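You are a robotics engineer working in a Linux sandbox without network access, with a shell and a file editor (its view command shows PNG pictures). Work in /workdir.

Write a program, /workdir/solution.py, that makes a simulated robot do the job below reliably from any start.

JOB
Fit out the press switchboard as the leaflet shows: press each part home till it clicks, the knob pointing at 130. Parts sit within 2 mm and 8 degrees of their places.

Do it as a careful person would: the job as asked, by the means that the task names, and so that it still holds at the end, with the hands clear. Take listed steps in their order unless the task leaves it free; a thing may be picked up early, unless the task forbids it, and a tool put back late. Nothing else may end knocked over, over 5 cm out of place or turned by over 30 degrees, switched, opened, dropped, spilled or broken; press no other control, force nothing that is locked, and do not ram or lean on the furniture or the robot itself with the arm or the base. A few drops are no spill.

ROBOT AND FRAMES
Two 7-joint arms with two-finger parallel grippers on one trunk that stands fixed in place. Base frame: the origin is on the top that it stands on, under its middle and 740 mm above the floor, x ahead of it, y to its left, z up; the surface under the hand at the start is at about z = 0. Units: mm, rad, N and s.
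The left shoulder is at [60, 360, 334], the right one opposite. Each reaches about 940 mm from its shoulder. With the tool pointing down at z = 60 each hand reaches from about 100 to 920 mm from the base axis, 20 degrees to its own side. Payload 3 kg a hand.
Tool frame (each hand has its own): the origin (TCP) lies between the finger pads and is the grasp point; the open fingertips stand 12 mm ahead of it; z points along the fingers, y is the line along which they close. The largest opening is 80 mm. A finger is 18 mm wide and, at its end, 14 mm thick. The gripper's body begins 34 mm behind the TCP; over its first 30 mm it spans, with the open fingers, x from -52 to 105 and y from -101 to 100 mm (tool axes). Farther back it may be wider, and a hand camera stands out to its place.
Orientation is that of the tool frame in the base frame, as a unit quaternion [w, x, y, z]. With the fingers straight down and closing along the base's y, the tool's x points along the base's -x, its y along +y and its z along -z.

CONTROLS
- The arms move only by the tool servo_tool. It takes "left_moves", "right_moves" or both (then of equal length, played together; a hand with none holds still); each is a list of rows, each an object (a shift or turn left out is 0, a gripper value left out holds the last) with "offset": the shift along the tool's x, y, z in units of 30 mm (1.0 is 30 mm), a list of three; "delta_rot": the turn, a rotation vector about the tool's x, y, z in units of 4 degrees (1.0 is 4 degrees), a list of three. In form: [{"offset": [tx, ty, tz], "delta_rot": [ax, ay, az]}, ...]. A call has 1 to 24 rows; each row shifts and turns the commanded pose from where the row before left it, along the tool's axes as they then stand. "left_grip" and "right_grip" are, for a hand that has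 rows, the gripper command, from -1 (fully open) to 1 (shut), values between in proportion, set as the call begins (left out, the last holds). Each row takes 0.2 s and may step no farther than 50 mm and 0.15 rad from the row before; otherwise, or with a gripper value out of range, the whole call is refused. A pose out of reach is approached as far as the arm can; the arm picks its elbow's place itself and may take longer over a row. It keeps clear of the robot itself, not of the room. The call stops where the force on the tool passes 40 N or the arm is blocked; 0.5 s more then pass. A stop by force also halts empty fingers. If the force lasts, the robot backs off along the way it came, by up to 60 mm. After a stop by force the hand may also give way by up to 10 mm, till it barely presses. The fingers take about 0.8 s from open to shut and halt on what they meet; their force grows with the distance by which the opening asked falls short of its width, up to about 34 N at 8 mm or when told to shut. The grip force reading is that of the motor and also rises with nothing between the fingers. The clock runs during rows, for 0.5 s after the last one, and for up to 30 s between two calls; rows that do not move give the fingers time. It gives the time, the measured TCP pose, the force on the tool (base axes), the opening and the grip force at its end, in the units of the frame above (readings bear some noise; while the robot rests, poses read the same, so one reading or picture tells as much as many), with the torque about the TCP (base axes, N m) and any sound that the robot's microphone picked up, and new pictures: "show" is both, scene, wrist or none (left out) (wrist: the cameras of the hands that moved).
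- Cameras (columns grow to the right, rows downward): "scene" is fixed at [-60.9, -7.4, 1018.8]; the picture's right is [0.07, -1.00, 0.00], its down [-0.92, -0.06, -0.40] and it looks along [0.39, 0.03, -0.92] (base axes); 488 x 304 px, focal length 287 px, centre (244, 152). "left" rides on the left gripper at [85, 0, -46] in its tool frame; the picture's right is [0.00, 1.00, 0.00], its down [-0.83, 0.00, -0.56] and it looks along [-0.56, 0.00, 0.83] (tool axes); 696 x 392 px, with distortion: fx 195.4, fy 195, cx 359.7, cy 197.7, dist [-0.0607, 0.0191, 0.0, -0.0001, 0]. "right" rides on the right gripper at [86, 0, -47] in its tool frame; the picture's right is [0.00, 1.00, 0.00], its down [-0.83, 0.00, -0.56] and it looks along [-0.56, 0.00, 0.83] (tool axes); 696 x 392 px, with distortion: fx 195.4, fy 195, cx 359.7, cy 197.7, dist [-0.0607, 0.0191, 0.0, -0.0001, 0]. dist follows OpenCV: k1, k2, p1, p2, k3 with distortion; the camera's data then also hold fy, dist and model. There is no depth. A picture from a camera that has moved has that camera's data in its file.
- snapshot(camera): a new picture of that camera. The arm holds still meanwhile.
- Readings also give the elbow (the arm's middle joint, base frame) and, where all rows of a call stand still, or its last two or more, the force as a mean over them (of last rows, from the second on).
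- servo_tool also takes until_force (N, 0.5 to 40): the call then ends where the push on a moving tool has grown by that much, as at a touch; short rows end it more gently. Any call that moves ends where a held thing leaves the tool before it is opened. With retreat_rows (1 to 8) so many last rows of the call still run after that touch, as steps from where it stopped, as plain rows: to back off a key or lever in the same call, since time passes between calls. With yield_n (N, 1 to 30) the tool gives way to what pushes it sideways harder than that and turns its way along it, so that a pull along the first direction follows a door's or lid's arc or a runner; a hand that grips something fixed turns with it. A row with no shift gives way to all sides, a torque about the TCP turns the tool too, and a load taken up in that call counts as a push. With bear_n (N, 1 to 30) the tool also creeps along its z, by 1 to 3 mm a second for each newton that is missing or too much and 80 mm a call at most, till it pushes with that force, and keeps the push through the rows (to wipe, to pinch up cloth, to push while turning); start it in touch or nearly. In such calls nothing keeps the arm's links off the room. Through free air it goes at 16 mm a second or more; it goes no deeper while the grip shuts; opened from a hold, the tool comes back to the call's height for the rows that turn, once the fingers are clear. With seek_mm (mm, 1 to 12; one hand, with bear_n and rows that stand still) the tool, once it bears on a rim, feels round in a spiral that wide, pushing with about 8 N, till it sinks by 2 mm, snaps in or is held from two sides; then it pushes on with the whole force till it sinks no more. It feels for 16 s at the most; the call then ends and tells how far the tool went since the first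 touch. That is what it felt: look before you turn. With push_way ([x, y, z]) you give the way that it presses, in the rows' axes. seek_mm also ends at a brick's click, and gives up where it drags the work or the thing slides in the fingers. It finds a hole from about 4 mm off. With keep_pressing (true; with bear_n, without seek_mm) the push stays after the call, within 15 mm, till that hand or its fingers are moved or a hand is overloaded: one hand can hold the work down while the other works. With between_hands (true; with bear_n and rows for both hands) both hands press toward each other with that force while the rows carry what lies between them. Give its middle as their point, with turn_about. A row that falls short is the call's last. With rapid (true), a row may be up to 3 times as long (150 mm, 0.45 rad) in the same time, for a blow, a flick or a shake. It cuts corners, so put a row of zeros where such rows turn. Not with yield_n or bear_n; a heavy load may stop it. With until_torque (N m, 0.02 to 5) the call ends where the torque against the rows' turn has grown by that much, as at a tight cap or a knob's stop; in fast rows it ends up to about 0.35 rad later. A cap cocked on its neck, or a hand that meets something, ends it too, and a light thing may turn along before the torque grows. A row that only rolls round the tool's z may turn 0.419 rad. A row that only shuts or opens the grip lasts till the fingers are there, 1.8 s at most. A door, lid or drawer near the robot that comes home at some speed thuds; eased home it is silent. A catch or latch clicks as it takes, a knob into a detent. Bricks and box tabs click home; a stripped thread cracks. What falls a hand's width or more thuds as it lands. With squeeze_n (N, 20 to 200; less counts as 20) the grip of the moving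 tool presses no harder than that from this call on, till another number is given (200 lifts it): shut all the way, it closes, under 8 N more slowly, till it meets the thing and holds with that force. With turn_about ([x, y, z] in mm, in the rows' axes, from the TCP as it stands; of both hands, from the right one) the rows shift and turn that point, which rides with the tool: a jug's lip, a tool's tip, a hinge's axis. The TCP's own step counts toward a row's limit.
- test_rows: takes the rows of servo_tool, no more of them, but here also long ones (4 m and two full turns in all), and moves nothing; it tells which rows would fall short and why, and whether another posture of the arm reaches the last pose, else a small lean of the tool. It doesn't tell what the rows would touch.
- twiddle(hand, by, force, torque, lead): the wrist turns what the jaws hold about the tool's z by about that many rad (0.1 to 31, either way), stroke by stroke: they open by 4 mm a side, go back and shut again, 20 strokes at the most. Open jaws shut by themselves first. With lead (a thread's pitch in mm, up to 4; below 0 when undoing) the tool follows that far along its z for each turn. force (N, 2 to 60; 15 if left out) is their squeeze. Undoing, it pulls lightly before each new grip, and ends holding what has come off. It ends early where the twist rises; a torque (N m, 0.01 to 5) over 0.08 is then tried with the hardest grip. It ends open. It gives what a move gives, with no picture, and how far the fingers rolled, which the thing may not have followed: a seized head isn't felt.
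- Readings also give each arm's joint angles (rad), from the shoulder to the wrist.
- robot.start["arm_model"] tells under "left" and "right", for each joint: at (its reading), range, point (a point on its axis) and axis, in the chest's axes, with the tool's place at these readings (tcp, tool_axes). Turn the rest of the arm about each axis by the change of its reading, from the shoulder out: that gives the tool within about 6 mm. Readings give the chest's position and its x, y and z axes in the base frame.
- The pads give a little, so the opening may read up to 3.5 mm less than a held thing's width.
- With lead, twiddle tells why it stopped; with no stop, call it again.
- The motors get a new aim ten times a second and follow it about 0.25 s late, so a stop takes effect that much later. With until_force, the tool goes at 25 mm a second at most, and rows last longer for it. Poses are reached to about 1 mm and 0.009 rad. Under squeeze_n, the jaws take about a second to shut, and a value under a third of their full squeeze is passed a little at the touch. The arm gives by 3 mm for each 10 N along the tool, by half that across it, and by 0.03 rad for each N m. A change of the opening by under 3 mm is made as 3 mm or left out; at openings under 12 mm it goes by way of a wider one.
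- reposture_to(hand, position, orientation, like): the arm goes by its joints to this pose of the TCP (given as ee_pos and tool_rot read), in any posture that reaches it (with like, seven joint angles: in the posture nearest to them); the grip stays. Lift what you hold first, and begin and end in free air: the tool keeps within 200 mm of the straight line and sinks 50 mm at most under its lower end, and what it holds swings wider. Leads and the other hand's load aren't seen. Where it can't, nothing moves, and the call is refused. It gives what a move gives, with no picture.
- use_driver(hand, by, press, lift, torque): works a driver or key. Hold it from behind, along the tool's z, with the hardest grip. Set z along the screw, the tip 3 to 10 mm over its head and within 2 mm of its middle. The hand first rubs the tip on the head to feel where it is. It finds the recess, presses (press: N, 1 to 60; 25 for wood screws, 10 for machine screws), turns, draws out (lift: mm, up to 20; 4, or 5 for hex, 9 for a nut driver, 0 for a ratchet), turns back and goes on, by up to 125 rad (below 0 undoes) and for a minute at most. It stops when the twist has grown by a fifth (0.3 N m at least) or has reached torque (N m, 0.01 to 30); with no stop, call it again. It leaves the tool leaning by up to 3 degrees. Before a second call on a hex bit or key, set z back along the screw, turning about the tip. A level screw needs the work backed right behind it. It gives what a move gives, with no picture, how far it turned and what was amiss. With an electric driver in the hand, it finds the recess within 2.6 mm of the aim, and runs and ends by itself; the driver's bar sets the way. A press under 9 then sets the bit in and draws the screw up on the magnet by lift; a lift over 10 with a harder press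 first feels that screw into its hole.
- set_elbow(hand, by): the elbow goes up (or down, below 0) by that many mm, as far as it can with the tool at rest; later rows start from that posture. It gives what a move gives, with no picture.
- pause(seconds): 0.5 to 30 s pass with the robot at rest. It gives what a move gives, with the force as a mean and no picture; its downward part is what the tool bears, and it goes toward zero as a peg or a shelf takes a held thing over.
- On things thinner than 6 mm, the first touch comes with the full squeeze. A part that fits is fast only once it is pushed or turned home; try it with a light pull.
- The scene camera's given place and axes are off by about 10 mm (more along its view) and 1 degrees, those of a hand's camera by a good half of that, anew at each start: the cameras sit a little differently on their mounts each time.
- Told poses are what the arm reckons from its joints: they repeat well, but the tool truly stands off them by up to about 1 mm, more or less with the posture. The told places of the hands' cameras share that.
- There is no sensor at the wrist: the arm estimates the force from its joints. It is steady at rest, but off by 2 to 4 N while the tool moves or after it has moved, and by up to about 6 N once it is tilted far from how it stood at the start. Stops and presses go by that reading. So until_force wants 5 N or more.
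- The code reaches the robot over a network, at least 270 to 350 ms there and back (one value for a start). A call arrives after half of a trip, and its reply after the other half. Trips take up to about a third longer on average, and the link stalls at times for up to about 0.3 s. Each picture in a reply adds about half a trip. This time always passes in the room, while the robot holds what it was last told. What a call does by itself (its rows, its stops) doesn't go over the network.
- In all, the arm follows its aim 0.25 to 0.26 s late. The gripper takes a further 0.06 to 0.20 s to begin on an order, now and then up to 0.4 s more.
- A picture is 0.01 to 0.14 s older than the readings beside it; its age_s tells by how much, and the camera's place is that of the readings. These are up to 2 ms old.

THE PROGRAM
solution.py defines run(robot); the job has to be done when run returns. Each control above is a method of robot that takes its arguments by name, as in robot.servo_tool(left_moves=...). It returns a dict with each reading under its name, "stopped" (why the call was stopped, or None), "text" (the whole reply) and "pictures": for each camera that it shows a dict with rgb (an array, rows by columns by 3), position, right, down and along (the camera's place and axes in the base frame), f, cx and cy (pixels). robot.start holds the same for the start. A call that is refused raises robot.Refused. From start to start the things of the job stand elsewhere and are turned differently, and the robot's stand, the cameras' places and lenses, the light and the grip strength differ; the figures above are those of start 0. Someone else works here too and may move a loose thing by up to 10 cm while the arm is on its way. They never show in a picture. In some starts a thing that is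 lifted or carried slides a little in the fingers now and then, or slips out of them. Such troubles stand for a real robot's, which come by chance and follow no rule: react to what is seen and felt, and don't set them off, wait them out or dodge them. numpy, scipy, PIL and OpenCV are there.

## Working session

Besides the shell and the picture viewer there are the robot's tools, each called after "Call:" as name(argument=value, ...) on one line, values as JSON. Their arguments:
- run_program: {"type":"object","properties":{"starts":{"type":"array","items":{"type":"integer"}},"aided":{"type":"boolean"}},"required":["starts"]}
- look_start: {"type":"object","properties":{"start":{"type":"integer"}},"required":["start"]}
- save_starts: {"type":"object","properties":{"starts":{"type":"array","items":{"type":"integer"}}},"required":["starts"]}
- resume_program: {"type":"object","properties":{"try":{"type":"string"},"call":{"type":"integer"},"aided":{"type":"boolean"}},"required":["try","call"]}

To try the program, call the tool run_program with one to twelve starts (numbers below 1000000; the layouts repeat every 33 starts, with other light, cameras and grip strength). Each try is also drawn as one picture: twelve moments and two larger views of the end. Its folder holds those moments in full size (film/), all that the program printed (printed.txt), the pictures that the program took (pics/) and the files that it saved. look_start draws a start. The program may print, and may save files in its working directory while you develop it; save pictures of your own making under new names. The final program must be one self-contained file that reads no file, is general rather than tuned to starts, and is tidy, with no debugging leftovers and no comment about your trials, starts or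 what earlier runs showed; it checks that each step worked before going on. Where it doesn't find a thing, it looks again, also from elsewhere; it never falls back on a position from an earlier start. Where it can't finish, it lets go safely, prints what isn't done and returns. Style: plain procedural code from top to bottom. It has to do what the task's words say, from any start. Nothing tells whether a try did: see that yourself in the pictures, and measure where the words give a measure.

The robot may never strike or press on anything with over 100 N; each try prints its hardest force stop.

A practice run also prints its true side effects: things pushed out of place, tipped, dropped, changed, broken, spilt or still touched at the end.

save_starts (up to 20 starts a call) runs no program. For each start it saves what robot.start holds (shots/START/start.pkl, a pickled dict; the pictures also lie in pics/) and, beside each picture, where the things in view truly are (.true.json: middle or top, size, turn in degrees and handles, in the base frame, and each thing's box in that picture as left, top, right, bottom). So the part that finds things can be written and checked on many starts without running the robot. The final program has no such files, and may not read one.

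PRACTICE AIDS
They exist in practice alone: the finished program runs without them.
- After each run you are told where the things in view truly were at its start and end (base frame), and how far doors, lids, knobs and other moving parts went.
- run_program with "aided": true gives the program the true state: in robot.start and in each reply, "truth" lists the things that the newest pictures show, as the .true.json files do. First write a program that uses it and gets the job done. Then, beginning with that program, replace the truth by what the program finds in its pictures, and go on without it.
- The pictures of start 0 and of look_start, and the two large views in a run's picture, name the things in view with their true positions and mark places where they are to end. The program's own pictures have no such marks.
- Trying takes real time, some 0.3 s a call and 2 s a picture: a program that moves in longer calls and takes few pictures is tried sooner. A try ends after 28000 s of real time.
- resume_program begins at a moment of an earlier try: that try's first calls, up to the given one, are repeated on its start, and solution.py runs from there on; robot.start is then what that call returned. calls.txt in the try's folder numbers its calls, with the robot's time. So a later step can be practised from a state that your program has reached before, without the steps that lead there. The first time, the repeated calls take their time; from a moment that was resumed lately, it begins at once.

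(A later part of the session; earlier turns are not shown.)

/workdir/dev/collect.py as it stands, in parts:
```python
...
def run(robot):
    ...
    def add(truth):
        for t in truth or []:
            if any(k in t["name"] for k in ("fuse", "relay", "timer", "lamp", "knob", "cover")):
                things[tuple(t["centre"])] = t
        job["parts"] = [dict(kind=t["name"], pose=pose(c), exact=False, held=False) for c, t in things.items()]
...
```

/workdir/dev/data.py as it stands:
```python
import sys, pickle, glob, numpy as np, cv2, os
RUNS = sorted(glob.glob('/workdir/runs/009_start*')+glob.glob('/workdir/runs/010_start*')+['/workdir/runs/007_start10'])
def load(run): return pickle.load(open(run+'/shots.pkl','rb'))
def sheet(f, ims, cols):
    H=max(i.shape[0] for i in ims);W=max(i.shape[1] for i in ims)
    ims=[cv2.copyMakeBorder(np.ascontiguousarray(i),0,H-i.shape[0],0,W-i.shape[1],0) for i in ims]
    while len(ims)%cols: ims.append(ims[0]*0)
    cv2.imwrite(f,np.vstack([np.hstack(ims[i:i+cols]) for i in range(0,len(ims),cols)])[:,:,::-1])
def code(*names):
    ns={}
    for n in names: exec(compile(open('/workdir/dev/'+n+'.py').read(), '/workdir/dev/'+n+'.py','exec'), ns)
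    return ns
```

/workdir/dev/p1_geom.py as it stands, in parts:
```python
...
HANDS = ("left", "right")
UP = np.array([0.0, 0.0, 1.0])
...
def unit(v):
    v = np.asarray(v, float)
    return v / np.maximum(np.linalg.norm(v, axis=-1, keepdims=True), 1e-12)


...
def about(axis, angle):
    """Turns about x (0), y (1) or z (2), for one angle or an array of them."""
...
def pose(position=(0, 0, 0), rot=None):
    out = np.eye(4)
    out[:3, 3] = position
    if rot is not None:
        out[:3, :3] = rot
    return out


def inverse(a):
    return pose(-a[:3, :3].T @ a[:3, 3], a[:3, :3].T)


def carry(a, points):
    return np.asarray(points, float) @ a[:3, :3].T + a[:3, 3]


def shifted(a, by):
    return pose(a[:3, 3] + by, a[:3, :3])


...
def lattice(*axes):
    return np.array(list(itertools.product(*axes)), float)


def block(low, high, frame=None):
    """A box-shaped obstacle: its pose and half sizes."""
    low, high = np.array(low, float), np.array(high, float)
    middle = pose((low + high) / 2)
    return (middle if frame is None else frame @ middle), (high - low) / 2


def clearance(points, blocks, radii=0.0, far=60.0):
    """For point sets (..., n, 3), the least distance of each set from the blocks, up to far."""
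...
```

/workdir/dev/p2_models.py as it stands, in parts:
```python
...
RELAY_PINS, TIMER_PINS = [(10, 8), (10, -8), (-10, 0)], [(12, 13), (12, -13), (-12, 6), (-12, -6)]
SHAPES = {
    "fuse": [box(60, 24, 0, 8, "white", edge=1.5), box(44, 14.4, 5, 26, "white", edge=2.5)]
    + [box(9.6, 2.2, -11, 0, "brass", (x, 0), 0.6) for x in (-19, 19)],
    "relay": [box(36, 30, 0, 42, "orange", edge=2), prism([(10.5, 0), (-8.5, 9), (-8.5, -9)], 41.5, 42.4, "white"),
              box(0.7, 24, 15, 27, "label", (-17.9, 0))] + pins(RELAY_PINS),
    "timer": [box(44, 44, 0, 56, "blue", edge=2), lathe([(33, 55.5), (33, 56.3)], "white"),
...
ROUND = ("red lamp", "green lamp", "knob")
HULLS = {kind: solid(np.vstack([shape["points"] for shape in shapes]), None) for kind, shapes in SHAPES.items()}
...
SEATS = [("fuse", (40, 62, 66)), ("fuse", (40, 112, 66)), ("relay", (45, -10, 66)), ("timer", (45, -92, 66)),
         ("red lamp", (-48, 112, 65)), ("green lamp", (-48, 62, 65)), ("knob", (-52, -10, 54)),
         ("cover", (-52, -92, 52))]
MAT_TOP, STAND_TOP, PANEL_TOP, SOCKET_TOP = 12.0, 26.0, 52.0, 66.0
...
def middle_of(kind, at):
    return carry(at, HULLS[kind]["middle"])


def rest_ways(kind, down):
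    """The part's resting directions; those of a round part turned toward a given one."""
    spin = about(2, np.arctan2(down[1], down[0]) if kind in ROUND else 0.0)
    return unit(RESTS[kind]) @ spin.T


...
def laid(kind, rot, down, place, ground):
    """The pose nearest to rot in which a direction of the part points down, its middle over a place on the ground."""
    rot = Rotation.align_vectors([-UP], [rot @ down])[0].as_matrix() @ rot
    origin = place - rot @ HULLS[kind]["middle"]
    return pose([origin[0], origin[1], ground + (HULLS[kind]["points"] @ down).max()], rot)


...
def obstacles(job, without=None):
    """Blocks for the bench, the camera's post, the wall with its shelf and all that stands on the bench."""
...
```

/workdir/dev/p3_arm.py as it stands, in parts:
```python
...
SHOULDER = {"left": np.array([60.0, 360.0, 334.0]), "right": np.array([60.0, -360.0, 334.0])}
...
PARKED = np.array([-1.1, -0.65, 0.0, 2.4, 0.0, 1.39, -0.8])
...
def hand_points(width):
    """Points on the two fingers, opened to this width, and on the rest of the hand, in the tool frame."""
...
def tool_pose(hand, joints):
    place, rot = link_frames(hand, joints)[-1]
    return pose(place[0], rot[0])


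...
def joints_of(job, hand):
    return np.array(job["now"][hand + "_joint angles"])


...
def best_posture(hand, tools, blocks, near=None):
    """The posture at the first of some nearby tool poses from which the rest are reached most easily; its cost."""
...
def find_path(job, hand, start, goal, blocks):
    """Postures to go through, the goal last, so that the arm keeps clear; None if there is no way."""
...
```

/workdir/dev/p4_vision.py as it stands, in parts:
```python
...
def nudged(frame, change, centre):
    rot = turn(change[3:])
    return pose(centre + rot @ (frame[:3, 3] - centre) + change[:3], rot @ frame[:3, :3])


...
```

View /workdir/tmp/a.png

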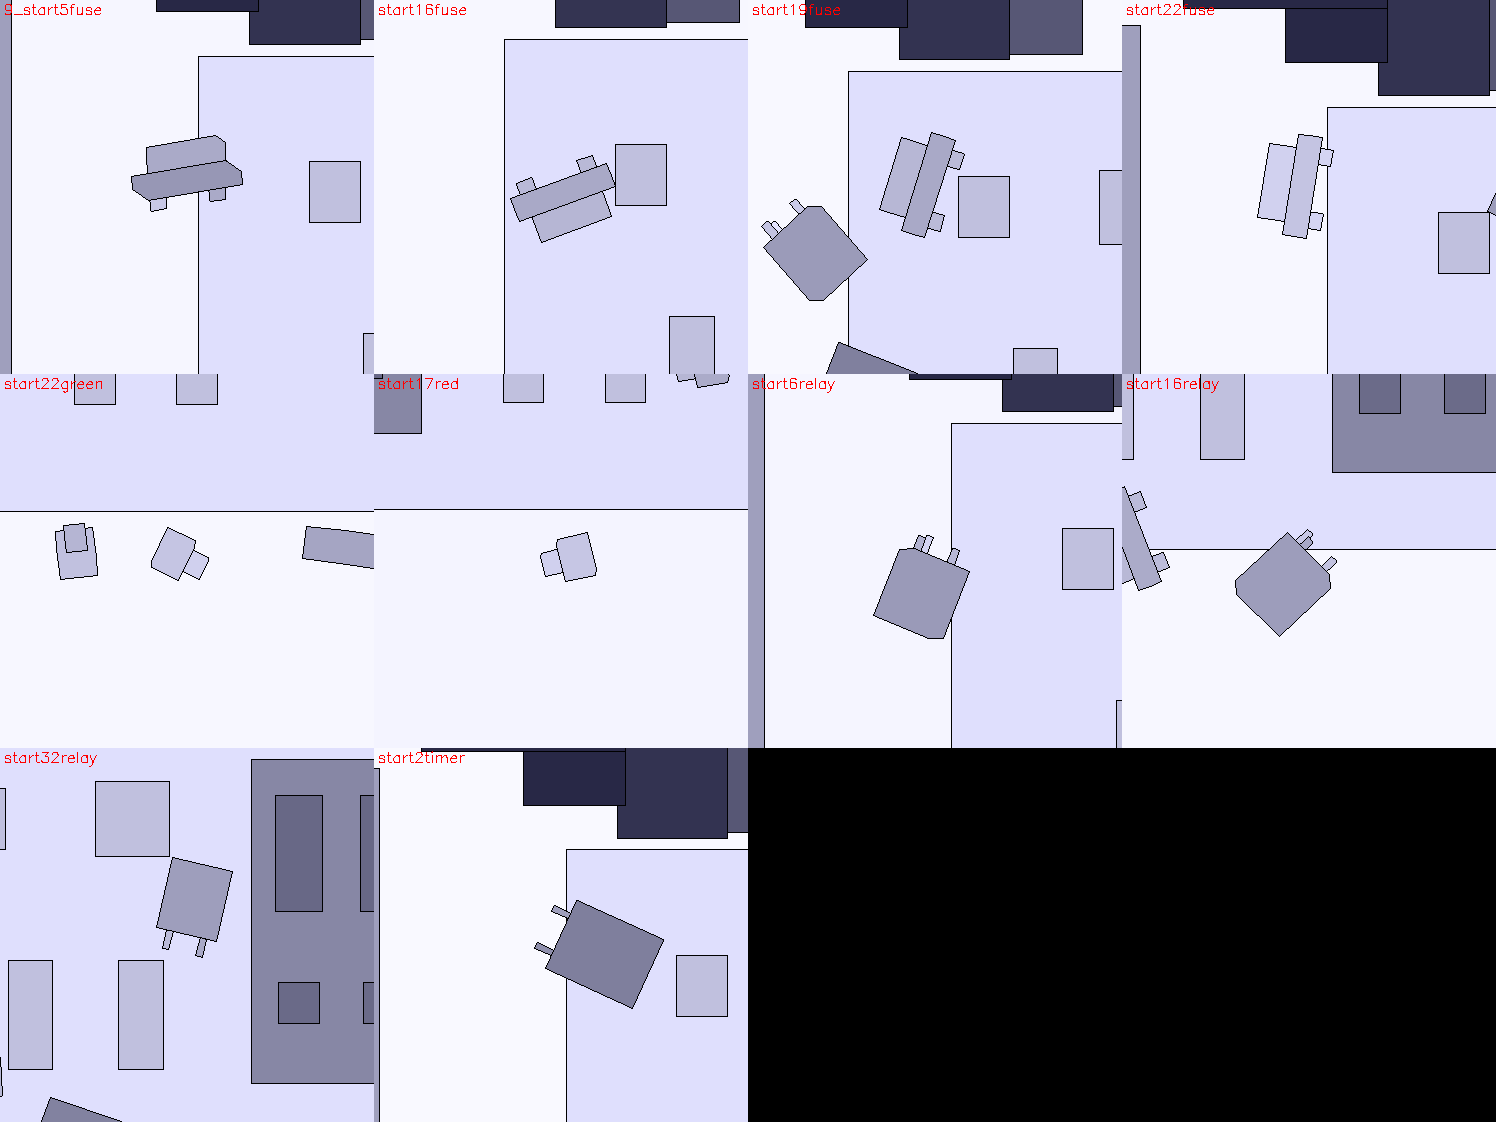

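```bash
cd /workdir && cat > dev/p5_plan.py <<'E'


# ---------------------------------------------------------------- choosing grips

# Where a part can be taken: the axis along which the jaws close and two corners of what lies between them.
LAMP_GRIPS = [(1, (-4, -10.7, 0), (4, 10.7, 14)), (2, (-4.5, -4.5, -11), (4.5, 4.5, 18))]
GRIPS = {"fuse": [(0, (-22, -6.5, 8), (22, 6.5, 25)), (0, (-30, -11, 0), (30, 11, 8)), (1, (-20, -7.2, 8), (20, 7.2, 25)),
                  (1, (-28, -12, 0), (28, 12, 8)), (2, (-12, -6.5, 0), (12, 6.5, 26))],
         "relay": [(0, (-18, -13, 2), (18, 13, 40)), (1, (-16, -15, 2), (16, 15, 40))]
         + [(2, (x - 4, y - 4, -11), (x + 4, y + 4, 42)) for x, y in RELAY_PINS],
         "timer": [(0, (-22, -20, 2), (22, 20, 54)), (1, (-20, -22, 2), (20, 22, 54))]
         + [(2, (x - 4, y - 4, -11), (x + 4, y + 4, 56)) for x, y in TIMER_PINS],
         "red lamp": LAMP_GRIPS, "green lamp": LAMP_GRIPS,
         "knob": [(1, (-4, -16, 0), (4, 16, 16)), (2, (-10, -10, 0), (10, 10, 20))],
         "cover": [(0, (-14.5, -29, 0), (14.5, 29, 22)), (1, (-14, -29.5, 0), (14, 29.5, 22))]}
# A grasp: the tool's pose in the part's frame and at the pick, the width held, the opening that clears the whole
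# part, and a number shared by the grasps that differ by a shift alone.
GRASP = np.dtype([("tool", float, (4, 4)), ("pick", float, (4, 4)), ("width", float), ("spread", float),
                  ("cost", float), ("family", int)])
FLOOR = [block([-500, -500, -50], [500, 500, 0])]
LIFT, HOVER = 85.0, 45.0


@functools.cache
def grasp_table(kind):
    """All ways to hold a part; they cost less the more of the pads bears on it and the nearer to its middle."""
    cells, points, found = lattice(np.arange(-8.5, 9), [0], np.arange(-8.5, 9)), HULLS[kind]["points"], []
    for axis, low, high in GRIPS[kind]:
        middle, half, face = np.add(low, high) / 2, np.subtract(high, low) / 2, np.arange(3) != axis
        closing, across = np.eye(3)[axis], np.eye(3)[face]
        centres = middle + lattice(*(np.linspace(-h - 3, h + 3, 11 + 2 * (h > 6)) for h in half[face])) @ across
        in_the_way = [shape["points"] for shape in SHAPES[kind]
                      if np.abs(shape["points"][:, axis] - middle[axis]).max() > half[axis] + 2]
        spread = min(80, 2 * np.abs(points[:, axis] - middle[axis]).max() + 11)
        for lean, roll in itertools.product(np.radians(np.arange(0, 360, 4)), (1, -1)):
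            ahead = [np.sin(lean), -np.cos(lean)] @ across
            rot = np.column_stack([np.cross(roll * closing, ahead), roll * closing, ahead])
            spots = centres[:, None] + cells @ rot.T
            touch = np.all(np.abs(spots - middle) < half, axis=2)
            area = np.maximum(touch.sum(1), 1)
            off = (spots * touch[..., None]).sum(1) / area[:, None] - SHAPES[kind][0]["middle"]
            good = (area > 58) & ((centres - 3 * ahead) @ ahead - (points @ ahead).min() < 28)
            for solid_points in in_the_way:
                over = (spots > solid_points.min(0) - 1.5) & (spots < solid_points.max(0) + 1.5)
                good &= ~over[..., face].all(2).any(1)
            grasps = np.zeros(good.sum(), GRASP)
            grasps["tool"] = pose(rot=rot)
            grasps["tool"][:, :3, 3] = centres[good] - 3 * ahead
            grasps["cost"] = (110 / area + np.abs(off) @ (face / [6, 6, 30]))[good] + (axis == 2)
            grasps["width"], grasps["spread"], grasps["family"] = 2 * half[axis], spread, len(found)
            found.append(grasps)
    return np.concatenate(found)


def tightness(tools, widths, spreads, blocks):
    """How little room the hand has at each of some tool poses; infinite where it might touch something."""
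    costs = np.full(len(tools), np.inf)
    downward = (tools[:, 2, 2] < -0.15) & (np.abs(tools[:, 2, 1]) < 0.55)
    for width, spread in set(zip(widths[downward], spreads[downward])):
        which = np.nonzero(downward & (widths == width) & (spreads == spread))[0]
        shut, body = hand_points(width)
        fingers = np.vstack([shut, hand_points(spread)[0]])
        costs[which] = 0
        for points, least, enough, weight in ((fingers[::19], 1.3, 2, 0), (body[::13], 4, 5, 0), (fingers, 1.3, 4, 1), (body, 4, 14, 1)):
            if len(which):
                placed = points @ tools[which, :3, :3].transpose(0, 2, 1) + tools[which, None, :3, 3]
                room = clearance(placed, blocks, far=enough)
                costs[which] += np.where(room > least, weight * ((enough - room) / (enough - least)) ** 2, np.inf)
                which = which[room > least]
    return costs


def cheapest(grasps, extra):
    """The grasps that remain possible once a cost is added to each, the cheapest first."""
    grasps = grasps[np.isfinite(extra)]
    grasps["cost"] += extra[np.isfinite(extra)]
    return grasps[np.argsort(grasps["cost"])]


def distinct(grasps):
    return grasps[np.sort(np.unique(grasps["family"], return_index=True)[1])]


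def pickings(kind, at, blocks):
    """The grasps that can take a part where it lies. Round parts are taken from any side, and jaws that would
    have to close on a slant may also close on the level."""
    spins = [0.0]
    if kind in ROUND:
        spins = np.arctan2(-at[2, 1], -at[2, 0]) + np.arange(6 if abs(at[2, 2]) > 0.7 else 1) * np.pi / 6
    found, middle = [], middle_of(kind, at)
    for spin, axis in itertools.product(spins, range(3)):
        frame, table = at @ pose(rot=about(2, spin)), grasp_table(kind)
        closing = frame[:3, axis]
        slant = np.arcsin(np.clip(closing[2], -1, 1))
        for righted in ([] if abs(slant) > 0.6 else [0] if abs(slant) < 0.1 else [0, 1]):
            stance = nudged(frame, np.append([0, 0, 0], righted * slant * unit(np.cross(UP, closing))), middle)
            grasps = table[(np.abs(table["tool"][:, axis, 1]) > 0.5) & (table["tool"][:, :3, 2] @ stance[2, :3] < -0.15)]
            grasps["pick"], grasps["tool"] = stance @ grasps["tool"], pose(rot=about(2, spin)) @ grasps["tool"]
            grasps["family"] += 10000 * len(found)
            grasps["cost"] += 2 * righted
            found.append(grasps)
    grasps = np.concatenate(found)
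    return cheapest(grasps, tightness(grasps["pick"], grasps["width"], grasps["spread"], blocks))


def puttings(grasps, target, blocks, seated):
    """Those of some grasps that can also let go of the part at a target; upright ones cost less."""
    tools = target @ grasps["tool"]
    spreads = grasps["width"] + 8 if seated else grasps["spread"]
    return cheapest(grasps, tightness(tools, grasps["width"], spreads, blocks) + (1 + tools[:, 2, 2]) * (3 if seated else 1))


def easiest_leg(legs, blocks, known, hands=HANDS, worst=np.inf):
    """Of some (cost, grasp, pick, target), the one that an arm does most easily; None if there is none below worst.

    known keeps the arms' strain at the tool poses that have been weighed.
    """
    best = None
    for (cost, grasp, pick, target), hand in itertools.product(sorted(legs, key=lambda leg: leg[0]), hands):
        for tool, height in ((pick, LIFT), (target @ grasp["tool"], HOVER)):
            if tool is not None and cost < worst:
                key = hand, height, *(tool[:3] * [20, 20, 20, 0.1]).round().ravel()
                if key not in known:
                    known[key] = best_posture(hand, [shifted(tool, height * UP), tool], blocks)[1] / 2
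                cost += known[key]
        if cost < worst:
            worst, best = cost, {"hand": hand, "grasp": grasp, "pick": pick, "target": target, "cost": cost, "seated": False}
    return best


def seat_poses(job, kind, seat):
    count = {"fuse": 2, "cover": 2, "red lamp": 20, "green lamp": 20}.get(kind, 1)
    return [job["board"] @ pose(seat, about(2, 2 * np.pi * k / count)) for k in range(count)]


def seating_legs(job, kind, seat, grasps, blocks):
    return [(grasp["cost"], grasp, grasp["pick"], target) for target in seat_poses(job, kind, seat)
            for grasp in distinct(puttings(grasps, target, blocks, True))]


def free_spots(job, kind, blocks):
    """Roomy places on the mat or the bench, well off the mat's edge, some within easy reach of each arm."""
    places = lattice(np.arange(-280, 101, 20), np.arange(-500, 501, 20), [0])
    beyond = (np.abs(places[:, :2]) - [140, 380]).max(1)
    places[:, 2] = MAT_TOP * (beyond < 0)
    places = carry(job["board"], places[np.abs(beyond) > HULLS[kind]["radius"] + 25 * (beyond > 0) + 5])
    standing = [(frame, half) for frame, half in blocks if frame[2, 3] + np.abs(frame[2, :3]) @ half > MAT_TOP + 5]
    room = clearance(places[:, None] + 10 * UP, standing, far=130)
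    spots = []
    for hand in HANDS:
        distance = np.linalg.norm((places - SHOULDER[hand])[:, :2], axis=1)
        merit = np.where(room > HULLS[kind]["radius"] + 10, room - np.maximum(0, np.abs(distance - 440) - 120), -np.inf)
        for _ in range(6):
            best = merit.argmax()
            spots += [places[best]] * bool(merit[best] > -300 and not any((places[best] == spot).all() for spot in spots))
            merit[np.linalg.norm(places - places[best], axis=1) < 90] = -np.inf
    return spots


def best_laying(job, part, seat, grasps, blocks, known, hands=HANDS, worst=np.inf):
    """The leg that lays the part down where it is best taken to its seat from, or else on another face or spot."""
    kind, down = part["kind"], -part["pose"][2, :3]
    moves = np.array([pose(spot, about(2, yaw)) for spot in free_spots(job, kind, blocks) for yaw in np.arange(12) * np.pi / 6])
    options = []
    for way in rest_ways(kind, down):
        flat = laid(kind, np.eye(3), way, np.zeros(3), 0.0)
        firsts = distinct(puttings(grasps, flat, FLOOR, False))
        firsts = firsts[np.unique(np.arange(4).tolist() + [6, 10, 16, 24, 36])[:np.searchsorted([0, 1, 2, 3, 6, 10, 16, 24, 36], len(firsts))]]
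        if not len(firsts):
            continue
        onward, seconds = seating_legs(job, kind, seat, pickings(kind, flat, FLOOR), blocks), []
        for hand in HANDS:
            legs = [(cost, grasp, None, target) for cost, grasp, _, target in onward]
            for _ in range(3):
                leg = easiest_leg(legs, blocks, known, [hand])
                seconds += [leg] * bool(leg)
                legs = [other_leg for other_leg in legs if leg and other_leg[1]["family"] != leg["grasp"]["family"]]
        both = np.concatenate([firsts, np.array([leg["grasp"] for leg in seconds], GRASP)])
        extra = np.array([tightness(moves @ flat @ grasp["tool"], np.full(len(moves), grasp["width"]), np.full(len(moves), grasp["spread"]), blocks)
                          - tightness((flat @ grasp["tool"])[None], grasp["width"][None], grasp["spread"][None], FLOOR) for grasp in both]).T
        for at, costs in zip(moves @ flat, extra + both["cost"]):
            there = [(cost, grasp, grasp["pick"], at) for cost, grasp in zip(costs, firsts)]
            onward = [(cost, leg["grasp"], at @ leg["grasp"]["tool"], leg["target"]) for cost, leg in zip(costs[len(firsts):], seconds)]
            stuck = 16 + 4 * (way @ down > 0.9)
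            options.append((costs[:len(firsts)].min() + costs[len(firsts):].min(initial=stuck), there, onward, stuck))
    best, weighed = None, 0
    for least, there, onward, stuck in sorted(options, key=lambda option: option[0]):
        weighed += best is not None
        if least >= worst or (weighed > 150 and best["onward"]):
            break
        second = easiest_leg(onward, blocks, known, worst=worst - min(leg[0] for leg in there))
        rest = second["cost"] if second else stuck
        first = easiest_leg(there, blocks, known, hands, worst - rest)
        if first:
            worst = first["cost"] + rest
            best = {**first, "cost": worst, "onward": second}
    return best


def plan_leg(job, part, seat, grasps=None, hands=HANDS):
    """What to do next with a part, or with one that is held in a given grasp: seat it, or lay it down anew."""
    blocks, known = obstacles(job, part), {}
    if grasps is None:
        grasps = pickings(part["kind"], part["pose"], blocks)
    direct = easiest_leg(seating_legs(job, part["kind"], seat, grasps, blocks), blocks, known, hands)
    if direct and direct["cost"] < 6:
        return {**direct, "seated": True}
    laying = best_laying(job, part, seat, grasps, blocks, known, hands, direct["cost"] if direct else np.inf)
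    return laying or (direct and {**direct, "seated": True})
E
cat > tmp/p.py <<'E'
import sys; sys.path.insert(0,'/workdir/dev')
from data import *
import time
np.set_printoptions(precision=2,suppress=True,linewidth=170)
globals().update(NS:=code('p1_geom','devtools','p2_models','p3_arm','p4_vision','p5_plan'))
from multiprocessing import Pool
KIND={'fuse carrier':'fuse','heater relay':'relay','press timer':'timer','red pilot lamp':'red lamp','green pilot lamp':'green lamp','heat knob':'knob','terminal cover':'cover'}
CAL=pickle.load(open('/workdir/tmp/cal.pkl','rb')); R=pickle.load(open('/workdir/tmp/fits.pkl','rb'))
def scene(run):
    job=CAL[run]
    found=[(KIND[r[1][0]],r[2]) for r in R if r[0]==run]; job['parts']=[]
    for kind,seat in SEATS:
        m=[k for k,f in enumerate(found) if f[0]==kind]
        job['parts'].append(dict(kind=kind,seat=np.array(seat,float),pose=found.pop(m[0])[1] if m else None,exact=True,held=False))
    return job
def describe(job,w):
    a=w['pick']; b=w['target']@w['grasp']['tool']
    f=lambda t:'%s%2.0f'%('c' if t[2,0]<0 else 'b',np.degrees(np.arccos(-t[2,2])))
    s='%s w%2.0f %.1f %s>%s az%4.0f'%(w['hand'][0],w['grasp']['width'],w['cost'],f(a),f(b),np.degrees(np.arctan2(-b[1,2],-b[0,2])))
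    if 'onward' in w: s+=' lay %s %s THEN '%(carry(inverse(job['board']),w['target'][:3,3])[:2].round(),-w['target'][2,:3].round(1))+(describe(job,w['onward']) if w['onward'] else 'stuck')
    return s
def one(run):
    job=scene(run); out=[]
    for part in job['parts']:
        if part['pose'] is not None and (len(sys.argv)<2 or part['kind'] in sys.argv[1]):
            t=time.time(); w=plan_leg(job,part,part['seat'])
            out.append((part['kind'],'%-3s %-5s %s %s %2.0fs %s'%(run.split('start')[1],part['kind'][:5],carry(inverse(job['board']),part['pose'][:3,3])[:2].round(),-part['pose'][2,:3].round(1),time.time()-t,describe(job,w) if w else 'NONE')))
        part['pose']=seat_poses(job,part['kind'],part['seat'])[0]
    return out
if __name__=='__main__':
    for k,l in sorted(sum(Pool(2).map(one,RUNS,1),[]),key=lambda x:x[0]): print(' '.join(l.split()))
E
export OMP_NUM_THREADS=1 OPENBLAS_NUM_THREADS=1; time python tmp/p.py "fuse relay timer red lamp green lamp knob"
```

```text
10 fuse [ 54. 200.] [ 0. -0. -1.] 5s r w14 1.2 b16>b16 az 0
10 fuse [-161. -67.] [-0. 0. 1.] 4s r w60 21.5 c 8>c 8 az 120 lay [-100. -340.] [ 0. -0. 1.] THEN stuck
21 fuse [-115. 289.] [-0. -1. 0.3] 5s r w60 5.1 b14>b14 az 60 lay [ 44. -334.] [-0. -1. 0.3] THEN r w44 3.7 b50>c56 az 90
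5 fuse [ 63. 387.] [ 0.4 -0.9 0.3] 2s l w60 6.9 b 2>c 2 az -60 lay [-16. 334.] [-0. -1. 0.3] THEN r w44 3.8 b50>c56 az 90
5 fuse [-131. 328.] [-0. -1. 0.3] 2s l w60 4.7 c 2>c 2 az 60 lay [-104. 334.] [-0. -1. 0.3] THEN r w44 3.7 b50>c56 az 90
6 fuse [-166. 163.] [-0. -1. 0.1] 2s r w60 7.8 b11>b22 az 120 lay [ 24. -506.] [-0. -1. 0.3] THEN l w44 5.9 b38>c68 az 90
6 fuse [-103. 297.] [ 0. -1. 0.3] 2s l w60 18.0 b42>c32 az 90 lay [ -0. 340.] [ 0. -0. 1.] THEN stuck
16 fuse [ 53. 347.] [-0. -1. 0.3] 0s NONE
16 fuse [-133. 255.] [ 0. -1. 0.3] 0s r w44 4.1 b50>c56 az 90
17 fuse [-112. 313.] [ 0. -1. 0.3] 3s r w60 5.6 b30>b30 az -90 lay [ 40. -333.] [-0. -1. 0.3] THEN r w44 3.8 b50>c56 az 90
17 fuse [-20. 247.] [ 0. -1. 0.3] 2s r w60 6.2 c 2>c 2 az 90 lay [ 40. -333.] [-0. -1. 0.3] THEN r w44 3.9 b50>c56 az 90
19 fuse [-161. 182.] [-0. 0. 1.] 4s r w60 6.9 b40>c34 az -90 lay [ 40. -347.] [-0. -1. 0.3] THEN l w44 4.6 b50>c56 az 90
19 fuse [ 72. 329.] [ 0. -1. 0.3] 0s NONE
2 fuse [-56. 329.] [ 0. -1. 0.3] 0s r w44 4.6 b46>c60 az 90
2 fuse [-165. 198.] [ 0. -0.9 -0.3] 0s l w44 3.4 b34>c36 az 90
22 fuse [-99. 343.] [ 0. -1. 0.3] 2s l w60 4.6 c 2>c 2 az 120 lay [-96. 334.] [-0. -1. 0.3] THEN r w44 3.7 b50>c56 az 90
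22 fuse [ 93. 391.] [-0. -1. 0.3] 0s NONE
29 fuse [105. 221.] [-0. -1. 0.3] 2s l w60 5.8 b 6>b 6 az -60 lay [-276. 494.] [-0. -1. 0.3] THEN l w44 4.0 b50>c56 az 90
29 fuse [-159. 193.] [ 0. -0.7 -0.7] 0s r w44 1.9 b35>c 8 az -90
32 fuse [ 21. 412.] [ 0. -0.7 -0.7] 0s l w44 1.8 b36>c 8 az 90
32 fuse [-82. 315.] [-0. -1. 0.3] 2s l w60 4.7 c 2>c 2 az 60 lay [-104. 334.] [-0. -1. 0.3] THEN r w44 3.7 b50>c56 az 90
9 fuse [-158. 44.] [-0.3 -0.9 0.2] 3s r w60 6.9 c16>c 6 az -60 lay [-224. -174.] [-0. -1. 0.3] THEN l w44 5.1 b42>c64 az 90
9 fuse [-143. 169.] [ 0. -1. 0.3] 1s r w60 18.3 c18>b56 az -90 lay [ 40. -340.] [ 0. -0. 1.] THEN stuck
10 green [-102. -191.] [ 1. -0. 0.1] 4s r w21 5.7 c18>c18 az 179 lay [-284. -340.] [ 1. -0. 0.1] THEN r w21 4.0 b42>c52 az-145
21 green [-105. -209.] [0.9 0.4 0.1] 5s r w21 5.0 c14>c14 az 171 lay [-283. -399.] [0.9 0.4 0.1] THEN r w21 3.5 b46>c48 az 75
6 green [-122. -296.] [0.9 0.4 0.1] 1s l w21 4.2 b42>c52 az-138
16 green [ -49. -313.] [ 0.8 -0.5 0.1] 0s r w21 3.8 b46>c48 az 75
17 green [ -55. -301.] [1. 0.2 0.1] 0s r w21 3.9 b46>c48 az-153
19 green [-136. -229.] [1. 0.1 0.1] 1s l w21 4.5 b34>c60 az-141
2 green [ -90. -267.] [1. 0.1 0.1] 0s r w21 3.8 b42>c52 az-139
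22 green [-169. -254.] [ 1. -0.2 0.1] 2s r w29 6.4 b26>b26 az -31 lay [-102. 337.] [ 1. -0.2 0.1] THEN l w21 3.6 b50>c44 az 117
29 green [-127. -212.] [0.8 0.5 0.1] 0s l w21 5.3 c14>b80 az 177
32 green [ -99. -291.] [0.9 0.4 0.1] 1s r w21 3.9 b54>c40 az 77
9 green [ -55. -299.] [0.4 0.9 0.1] 1s r w21 4.1 b42>c52 az-134
10 knob [ -53. -410.] [-0. 0. -1.] 2s r w32 2.2 b20>b20 az 15
21 knob [-182. -348.] [ 0. -0. 1.] 5s r w32 18.7 c32>b58 az 110 lay [-104. 349.] [ 0.4 -0.9 -0. ] THEN stuck
5 knob [-146. -352.] [-0.2 -0.5 -0.8] 2s r w32 4.6 c18>b24 az 101
6 knob [-122. -390.] [ 0.9 -0.5 0. ] 6s NONE
16 knob [-152. -368.] [ 0.2 -1. 0. ] 4s r w32 4.8 b58>c32 az-139 lay [ 40. -340.] [-0. -0. -1.] THEN r w32 1.6 c12>c12 az 151
17 knob [-102. -400.] [ 0. 0. -1.] 1s r w32 2.0 b12>b12 az 154
19 knob [-128. -369.] [-0. 0. -1.] 3s l w32 1.6 b12>b12 az -47
2 knob [ -81. -374.] [-0. -0. -1.] 2s r w32 1.6 b12>b12 az-158
22 knob [-151. -347.] [ 0.7 -0.7 0. ] 5s r w32 4.9 b58>c32 az 43 lay [-100. 340.] [-0. -0. -1.] THEN r w32 1.6 b12>b12 az 150
29 knob [-121. -279.] [ 0. 0. -1.] 2s l w32 1.4 b 4>b 4 az 168
32 knob [ -53. -363.] [-0. -0. -1.] 2s r w32 1.8 b 8>b 8 az-165
9 knob [-113. -386.] [-0.3 0.4 -0.9] 2s r w32 2.4 c19>b12 az -48
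10 red l [-224. -392.] [ 0.9 -0.3 0.1] 2s r w21 3.5 b46>c48 az 88
21 red l [-135. -408.] [-0. 0. 1.] 5s r w21 5.8 b52>c34 az 38 lay [-97. 342.] [-0.6 0.8 0.1] THEN l w21 3.3 b46>c48 az 92
5 red l [-113. -203.] [1. 0.1 0.1] 1s r w21 3.6 b46>c48 az 76
6 red l [ -95. -175.] [1. 0.1 0.1] 3s l w21 5.3 b 6>b 6 az-117 lay [ -2. 337.] [1. 0.1 0.1] THEN l w21 3.4 b46>c48 az 93
16 red l [-128. -248.] [1. 0.3 0.1] 0s r w21 3.7 c22>b72 az 88
17 red l [-170. -222.] [1. 0.2 0.1] 3s l w29 6.9 b18>b18 az -3 lay [ -1. 343.] [1. 0.2 0.1] THEN l w21 3.5 b46>c48 az-135
19 red l [ -92. -389.] [ 0.9 -0.1 0.4] 0s r w21 5.7 b52>c60 az-135
2 red l [-203. -320.] [1. 0.3 0.1] 1s r w21 3.7 c26>b68 az 87
22 red l [-159. -189.] [0.6 0. 0.8] 5s r w21 5.0 b38>c10 az 34 lay [-277. -398.] [1. 0.1 0.1] THEN r w21 3.2 b46>c48 az 94
29 red l [-114. -421.] [ 1. -0.1 0.1] 1s l w21 4.3 c22>b72 az 83
32 red l [-136. -160.] [ 0.9 -0.3 0.1] 4s r w21 5.0 b38>b38 az-168 lay [-283. -381.] [ 0.9 -0.3 0.1] THEN r w21 3.5 b46>c48 az 90
9 red l [-215. -276.] [1. 0.3 0.1] 5s l w21 5.4 c 6>c 6 az 136 lay [ 38. -338.] [1. 0.3 0.1] THEN r w21 3.8 c26>b68 az-164
21 relay [-149. 230.] [0.2 1. 0.1] 9s l w36 2.6 b15>c 2 az -60 lay [-92. 326.] [-0. 1. -0.] THEN r w36 1.8 b50>c40 az -90
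5 relay [-29. 186.] [-0. 1. 0.] 4s l w36 2.9 b18>b18 az-120 lay [-108. 326.] [-0. 1. -0.] THEN r w36 1.8 b50>c40 az -90
6 relay [ 59. 390.] [0.3 1. 0.1] 5s l w36 5.0 b 3>b10 az-120 lay [ -8. 326.] [-0. 1. -0.] THEN l w36 1.7 b50>c40 az -90
16 relay [-147. 154.] [-0.2 1. 0.2] 7s l w53 7.6 c26>b54 az-150 lay [-92. 326.] [-1. -0. -0.] THEN r w30 1.3 b54>c36 az 0
19 relay [ 49. 413.] [ 0.2 1. -0.2] 1s l w36 5.1 c16>b68 az -90
2 relay [ -5. 165.] [-0. 1. 0.] 0s r w36 3.1 b58>c32 az -90
22 relay [ 78. 240.] [0. 1. 0.] 2s l w36 2.5 b22>b22 az -60 lay [-92. 326.] [-0. 1. -0.] THEN r w36 1.8 b50>c40 az -90
29 relay [-148. 77.] [0.3 0.9 0.1] 1s l w36 4.7 c38>b64 az -90
32 relay [ -8. 178.] [-0. 1. 0.] 2s l w53 7.7 b 4>b 4 az 150 lay [-108. 326.] [-0. 1. -0.] THEN r w36 1.8 b50>c40 az -90
9 relay [-20. 387.] [0. 1. 0.] 1s l w36 4.0 c30>b60 az -90
10 timer [-178. 60.] [-0.2 1. -0.2] 5s r w44 4.2 c23>b60 az -90
21 timer [-35. 360.] [0. 1. 0.] 4s r w44 1.7 b38>c52 az -90
5 timer [-114. 247.] [0. 1. 0.] 11s r w44 3.7 b30>b30 az -0 lay [-257. -380.] [-0. 1. -0.] THEN r w44 1.4 b54>c36 az -90
6 timer [ 8. 240.] [0. 1. 0.] 1s l w44 5.1 b38>c52 az -90
16 timer [ 82. 180.] [-0. 1. 0.] 1s r w44 3.6 c18>b72 az -90
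17 timer [-12. 347.] [0. 1. 0.] 1s l w44 2.1 b62>c28 az -90
19 timer [-60. 341.] [0. 1. 0.] 1s l w44 1.4 b54>c36 az -90
2 timer [ 90. 383.] [0. 1. 0.] 4s r w44 6.3 b62>c28 az -90
22 timer [-153. 3.] [0. 1. 0.] 8s l w44 6.2 c22>c22 az 30 lay [-300. 169.] [-0. 1. -0.] THEN r w44 1.8 b50>c40 az -90
29 timer [-10. 385.] [0. 1. 0.] 1s l w44 2.3 b38>c52 az -90
32 timer [-164. 256.] [ 0. 1. -0.] 1s r w44 2.7 b37>c52 az -90
9 timer [ 62. 210.] [-0. 0. -1.] 1s l w44 0.5 b 8>b 8 az -90
real	1m42.074s
user	2m58.640s
sys	0m9.873s
```

```bash
cd /workdir
export OMP_NUM_THREADS=1 OPENBLAS_NUM_THREADS=1; python - <<'E'
import sys; sys.path.insert(0,'dev')
from data import *
np.set_printoptions(precision=2,suppress=True,linewidth=170)
globals().update(code('p1_geom','devtools','p2_models','p3_arm'))
for n in range(33):
    s=pickle.load(open(f'shots/{n}/start.pkl','rb'))
    job=dict(now=s,board=None,held=dict.fromkeys(HANDS),parts=[],shift={h:np.zeros(3) for h in HANDS})
    o=''
    for h in HANDS:
        p=find_path(job,h,joints_of(job,h),PARKED,obstacles(job))
        o+=' | %s el %s %s'%(np.round(s[h+'_ee_pos']).astype(int),np.round(s[h+'_elbow']).astype(int),None if p is None else len(p))
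    print(n,o)
print(tool_pose('left',PARKED),tool_pose('right',PARKED))
E
```

```text
0  | [645 196 338] el [192 327 631] 2 | [ 526 -250  360] el [  67 -352  660] 3
1  | [555  75 333] el [151 309 643] 3 | [ 546 -308  302] el [  97 -353  658] 2
2  | [585 -97 297] el [228 216 574] None | [ 412 -445  338] el [ -43 -336  643] 2
3  | [537 349 318] el [ 80 359 660] 2 | [623 -68 305] el [ 211 -288  614] 3
4  | [482 190 374] el [ 37 349 660] 2 | [ 571 -314  303] el [ 120 -354  655] 3
5  | [556 -62 273] el [207 241 600] 3 | [  69 -780  272] el [  55 -343  660] 1
6  | [484 334 294] el [ 38 358 660] 2 | [538 -55 287] el [ 156 -296  640] 3
7  | [517  -6 351] el [150 290 640] 3 | [ 435 -511  329] el [   7 -337  655] 2
8  | [573 -95 335] el [213 219 586] None | [  69 -780  240] el [  56 -362  661] 1
9  | [569 288 337] el [110 352 657] 2 | [ 626 -168  307] el [ 189 -321  631] 3
10  | [515 -36 290] el [171 268 627] 3 | [  69 -780  304] el [  59 -328  659] 1
11  | [615 230 339] el [160 338 644] 2 | [ 641 -245  294] el [ 192 -339  632] 2
12  | [492 327 353] el [ 25 361 659] 2 | [ 594 -153  303] el [ 167 -321  640] 3
13  | [573 181 322] el [137 333 650] 3 | [ 492 -212  268] el [  71 -324  658] 3
14  | [588 285 374] el [119 350 655] 2 | [ 524 -129  344] el [ 105 -334  656] 3
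15  | [484 -27 361] el [137 295 645] 3 | [  69 -780  240] el [  56 -362  661] 1
16  | [ 549 -110  311] el [214 225 589] None | [ 335 -417  360] el [-138 -338  592] 2
17  | [586 133 341] el [156 320 643] 3 | [ 512 -394  301] el [  64 -359  661] 2
18  | [553 215 355] el [102 345 658] 2 | [ 447 -188  323] el [  68 -454  647] 2
19  | [547 270 374] el [ 81 352 660] 2 | [ 538 -189  271] el [ 124 -336  653] 2
20  | [485 -19 368] el [131 298 647] 3 | [  69 -780  300] el [  54 -330  659] 1
21  | [529  -8 375] el [157 291 638] 3 | [ 400 -540  275] el [  12 -331  656] 1
22  | [484 -32 267] el [158 274 633] 3 | [  68 -780  324] el [  58 -320  658] 1
23  | [635 -21 280] el [249 248 576] 3 | [  68 -780  280] el [  58 -339  660] 1
24  | [614 252 323] el [159 342 645] 2 | [ 566 -191  266] el [ 149 -331  647] 2
25  | [640 239 368] el [175 338 639] 2 | [ 537 -244  330] el [  87 -348  659] 3
26  | [476 293 294] el [ 34 358 660] 2 | [ 568 -115  274] el [ 166 -312  639] 3
27  | [518 203 360] el [ 71 347 660] 2 | [ 626 -273  296] el [ 176 -345  639] 2
28  | [485   0 348] el [127 304 649] 3 | [  68 -780  240] el [  53 -362  661] 1
29  | [622 266 269] el [182 342 636] 2 | [ 500 -161  316] el [  79 -336  659] 2
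30  | [ 584 -116  330] el [233 211 568] None | [ 375 -392  360] el [-100 -353  619] 2
31  | [435 280 326] el [ -9 410 649] 2 | [ 494 -145  320] el [  73 -325  659] 2
32  | [478 -80 362] el [176 288 631] 3 | [  69 -780  240] el [  57 -362  661] 1
[[ -0.96  -0.3    0.   221.17]
 [ -0.3    0.96   0.   676.67]
 [ -0.     0.    -1.   441.36]
 [  0.     0.     0.     1.  ]] [[  -0.96    0.3     0.    221.17]
 [   0.3     0.96   -0.   -676.67]
 [  -0.     -0.     -1.    441.36]
 [   0.      0.      0.      1.  ]]
```

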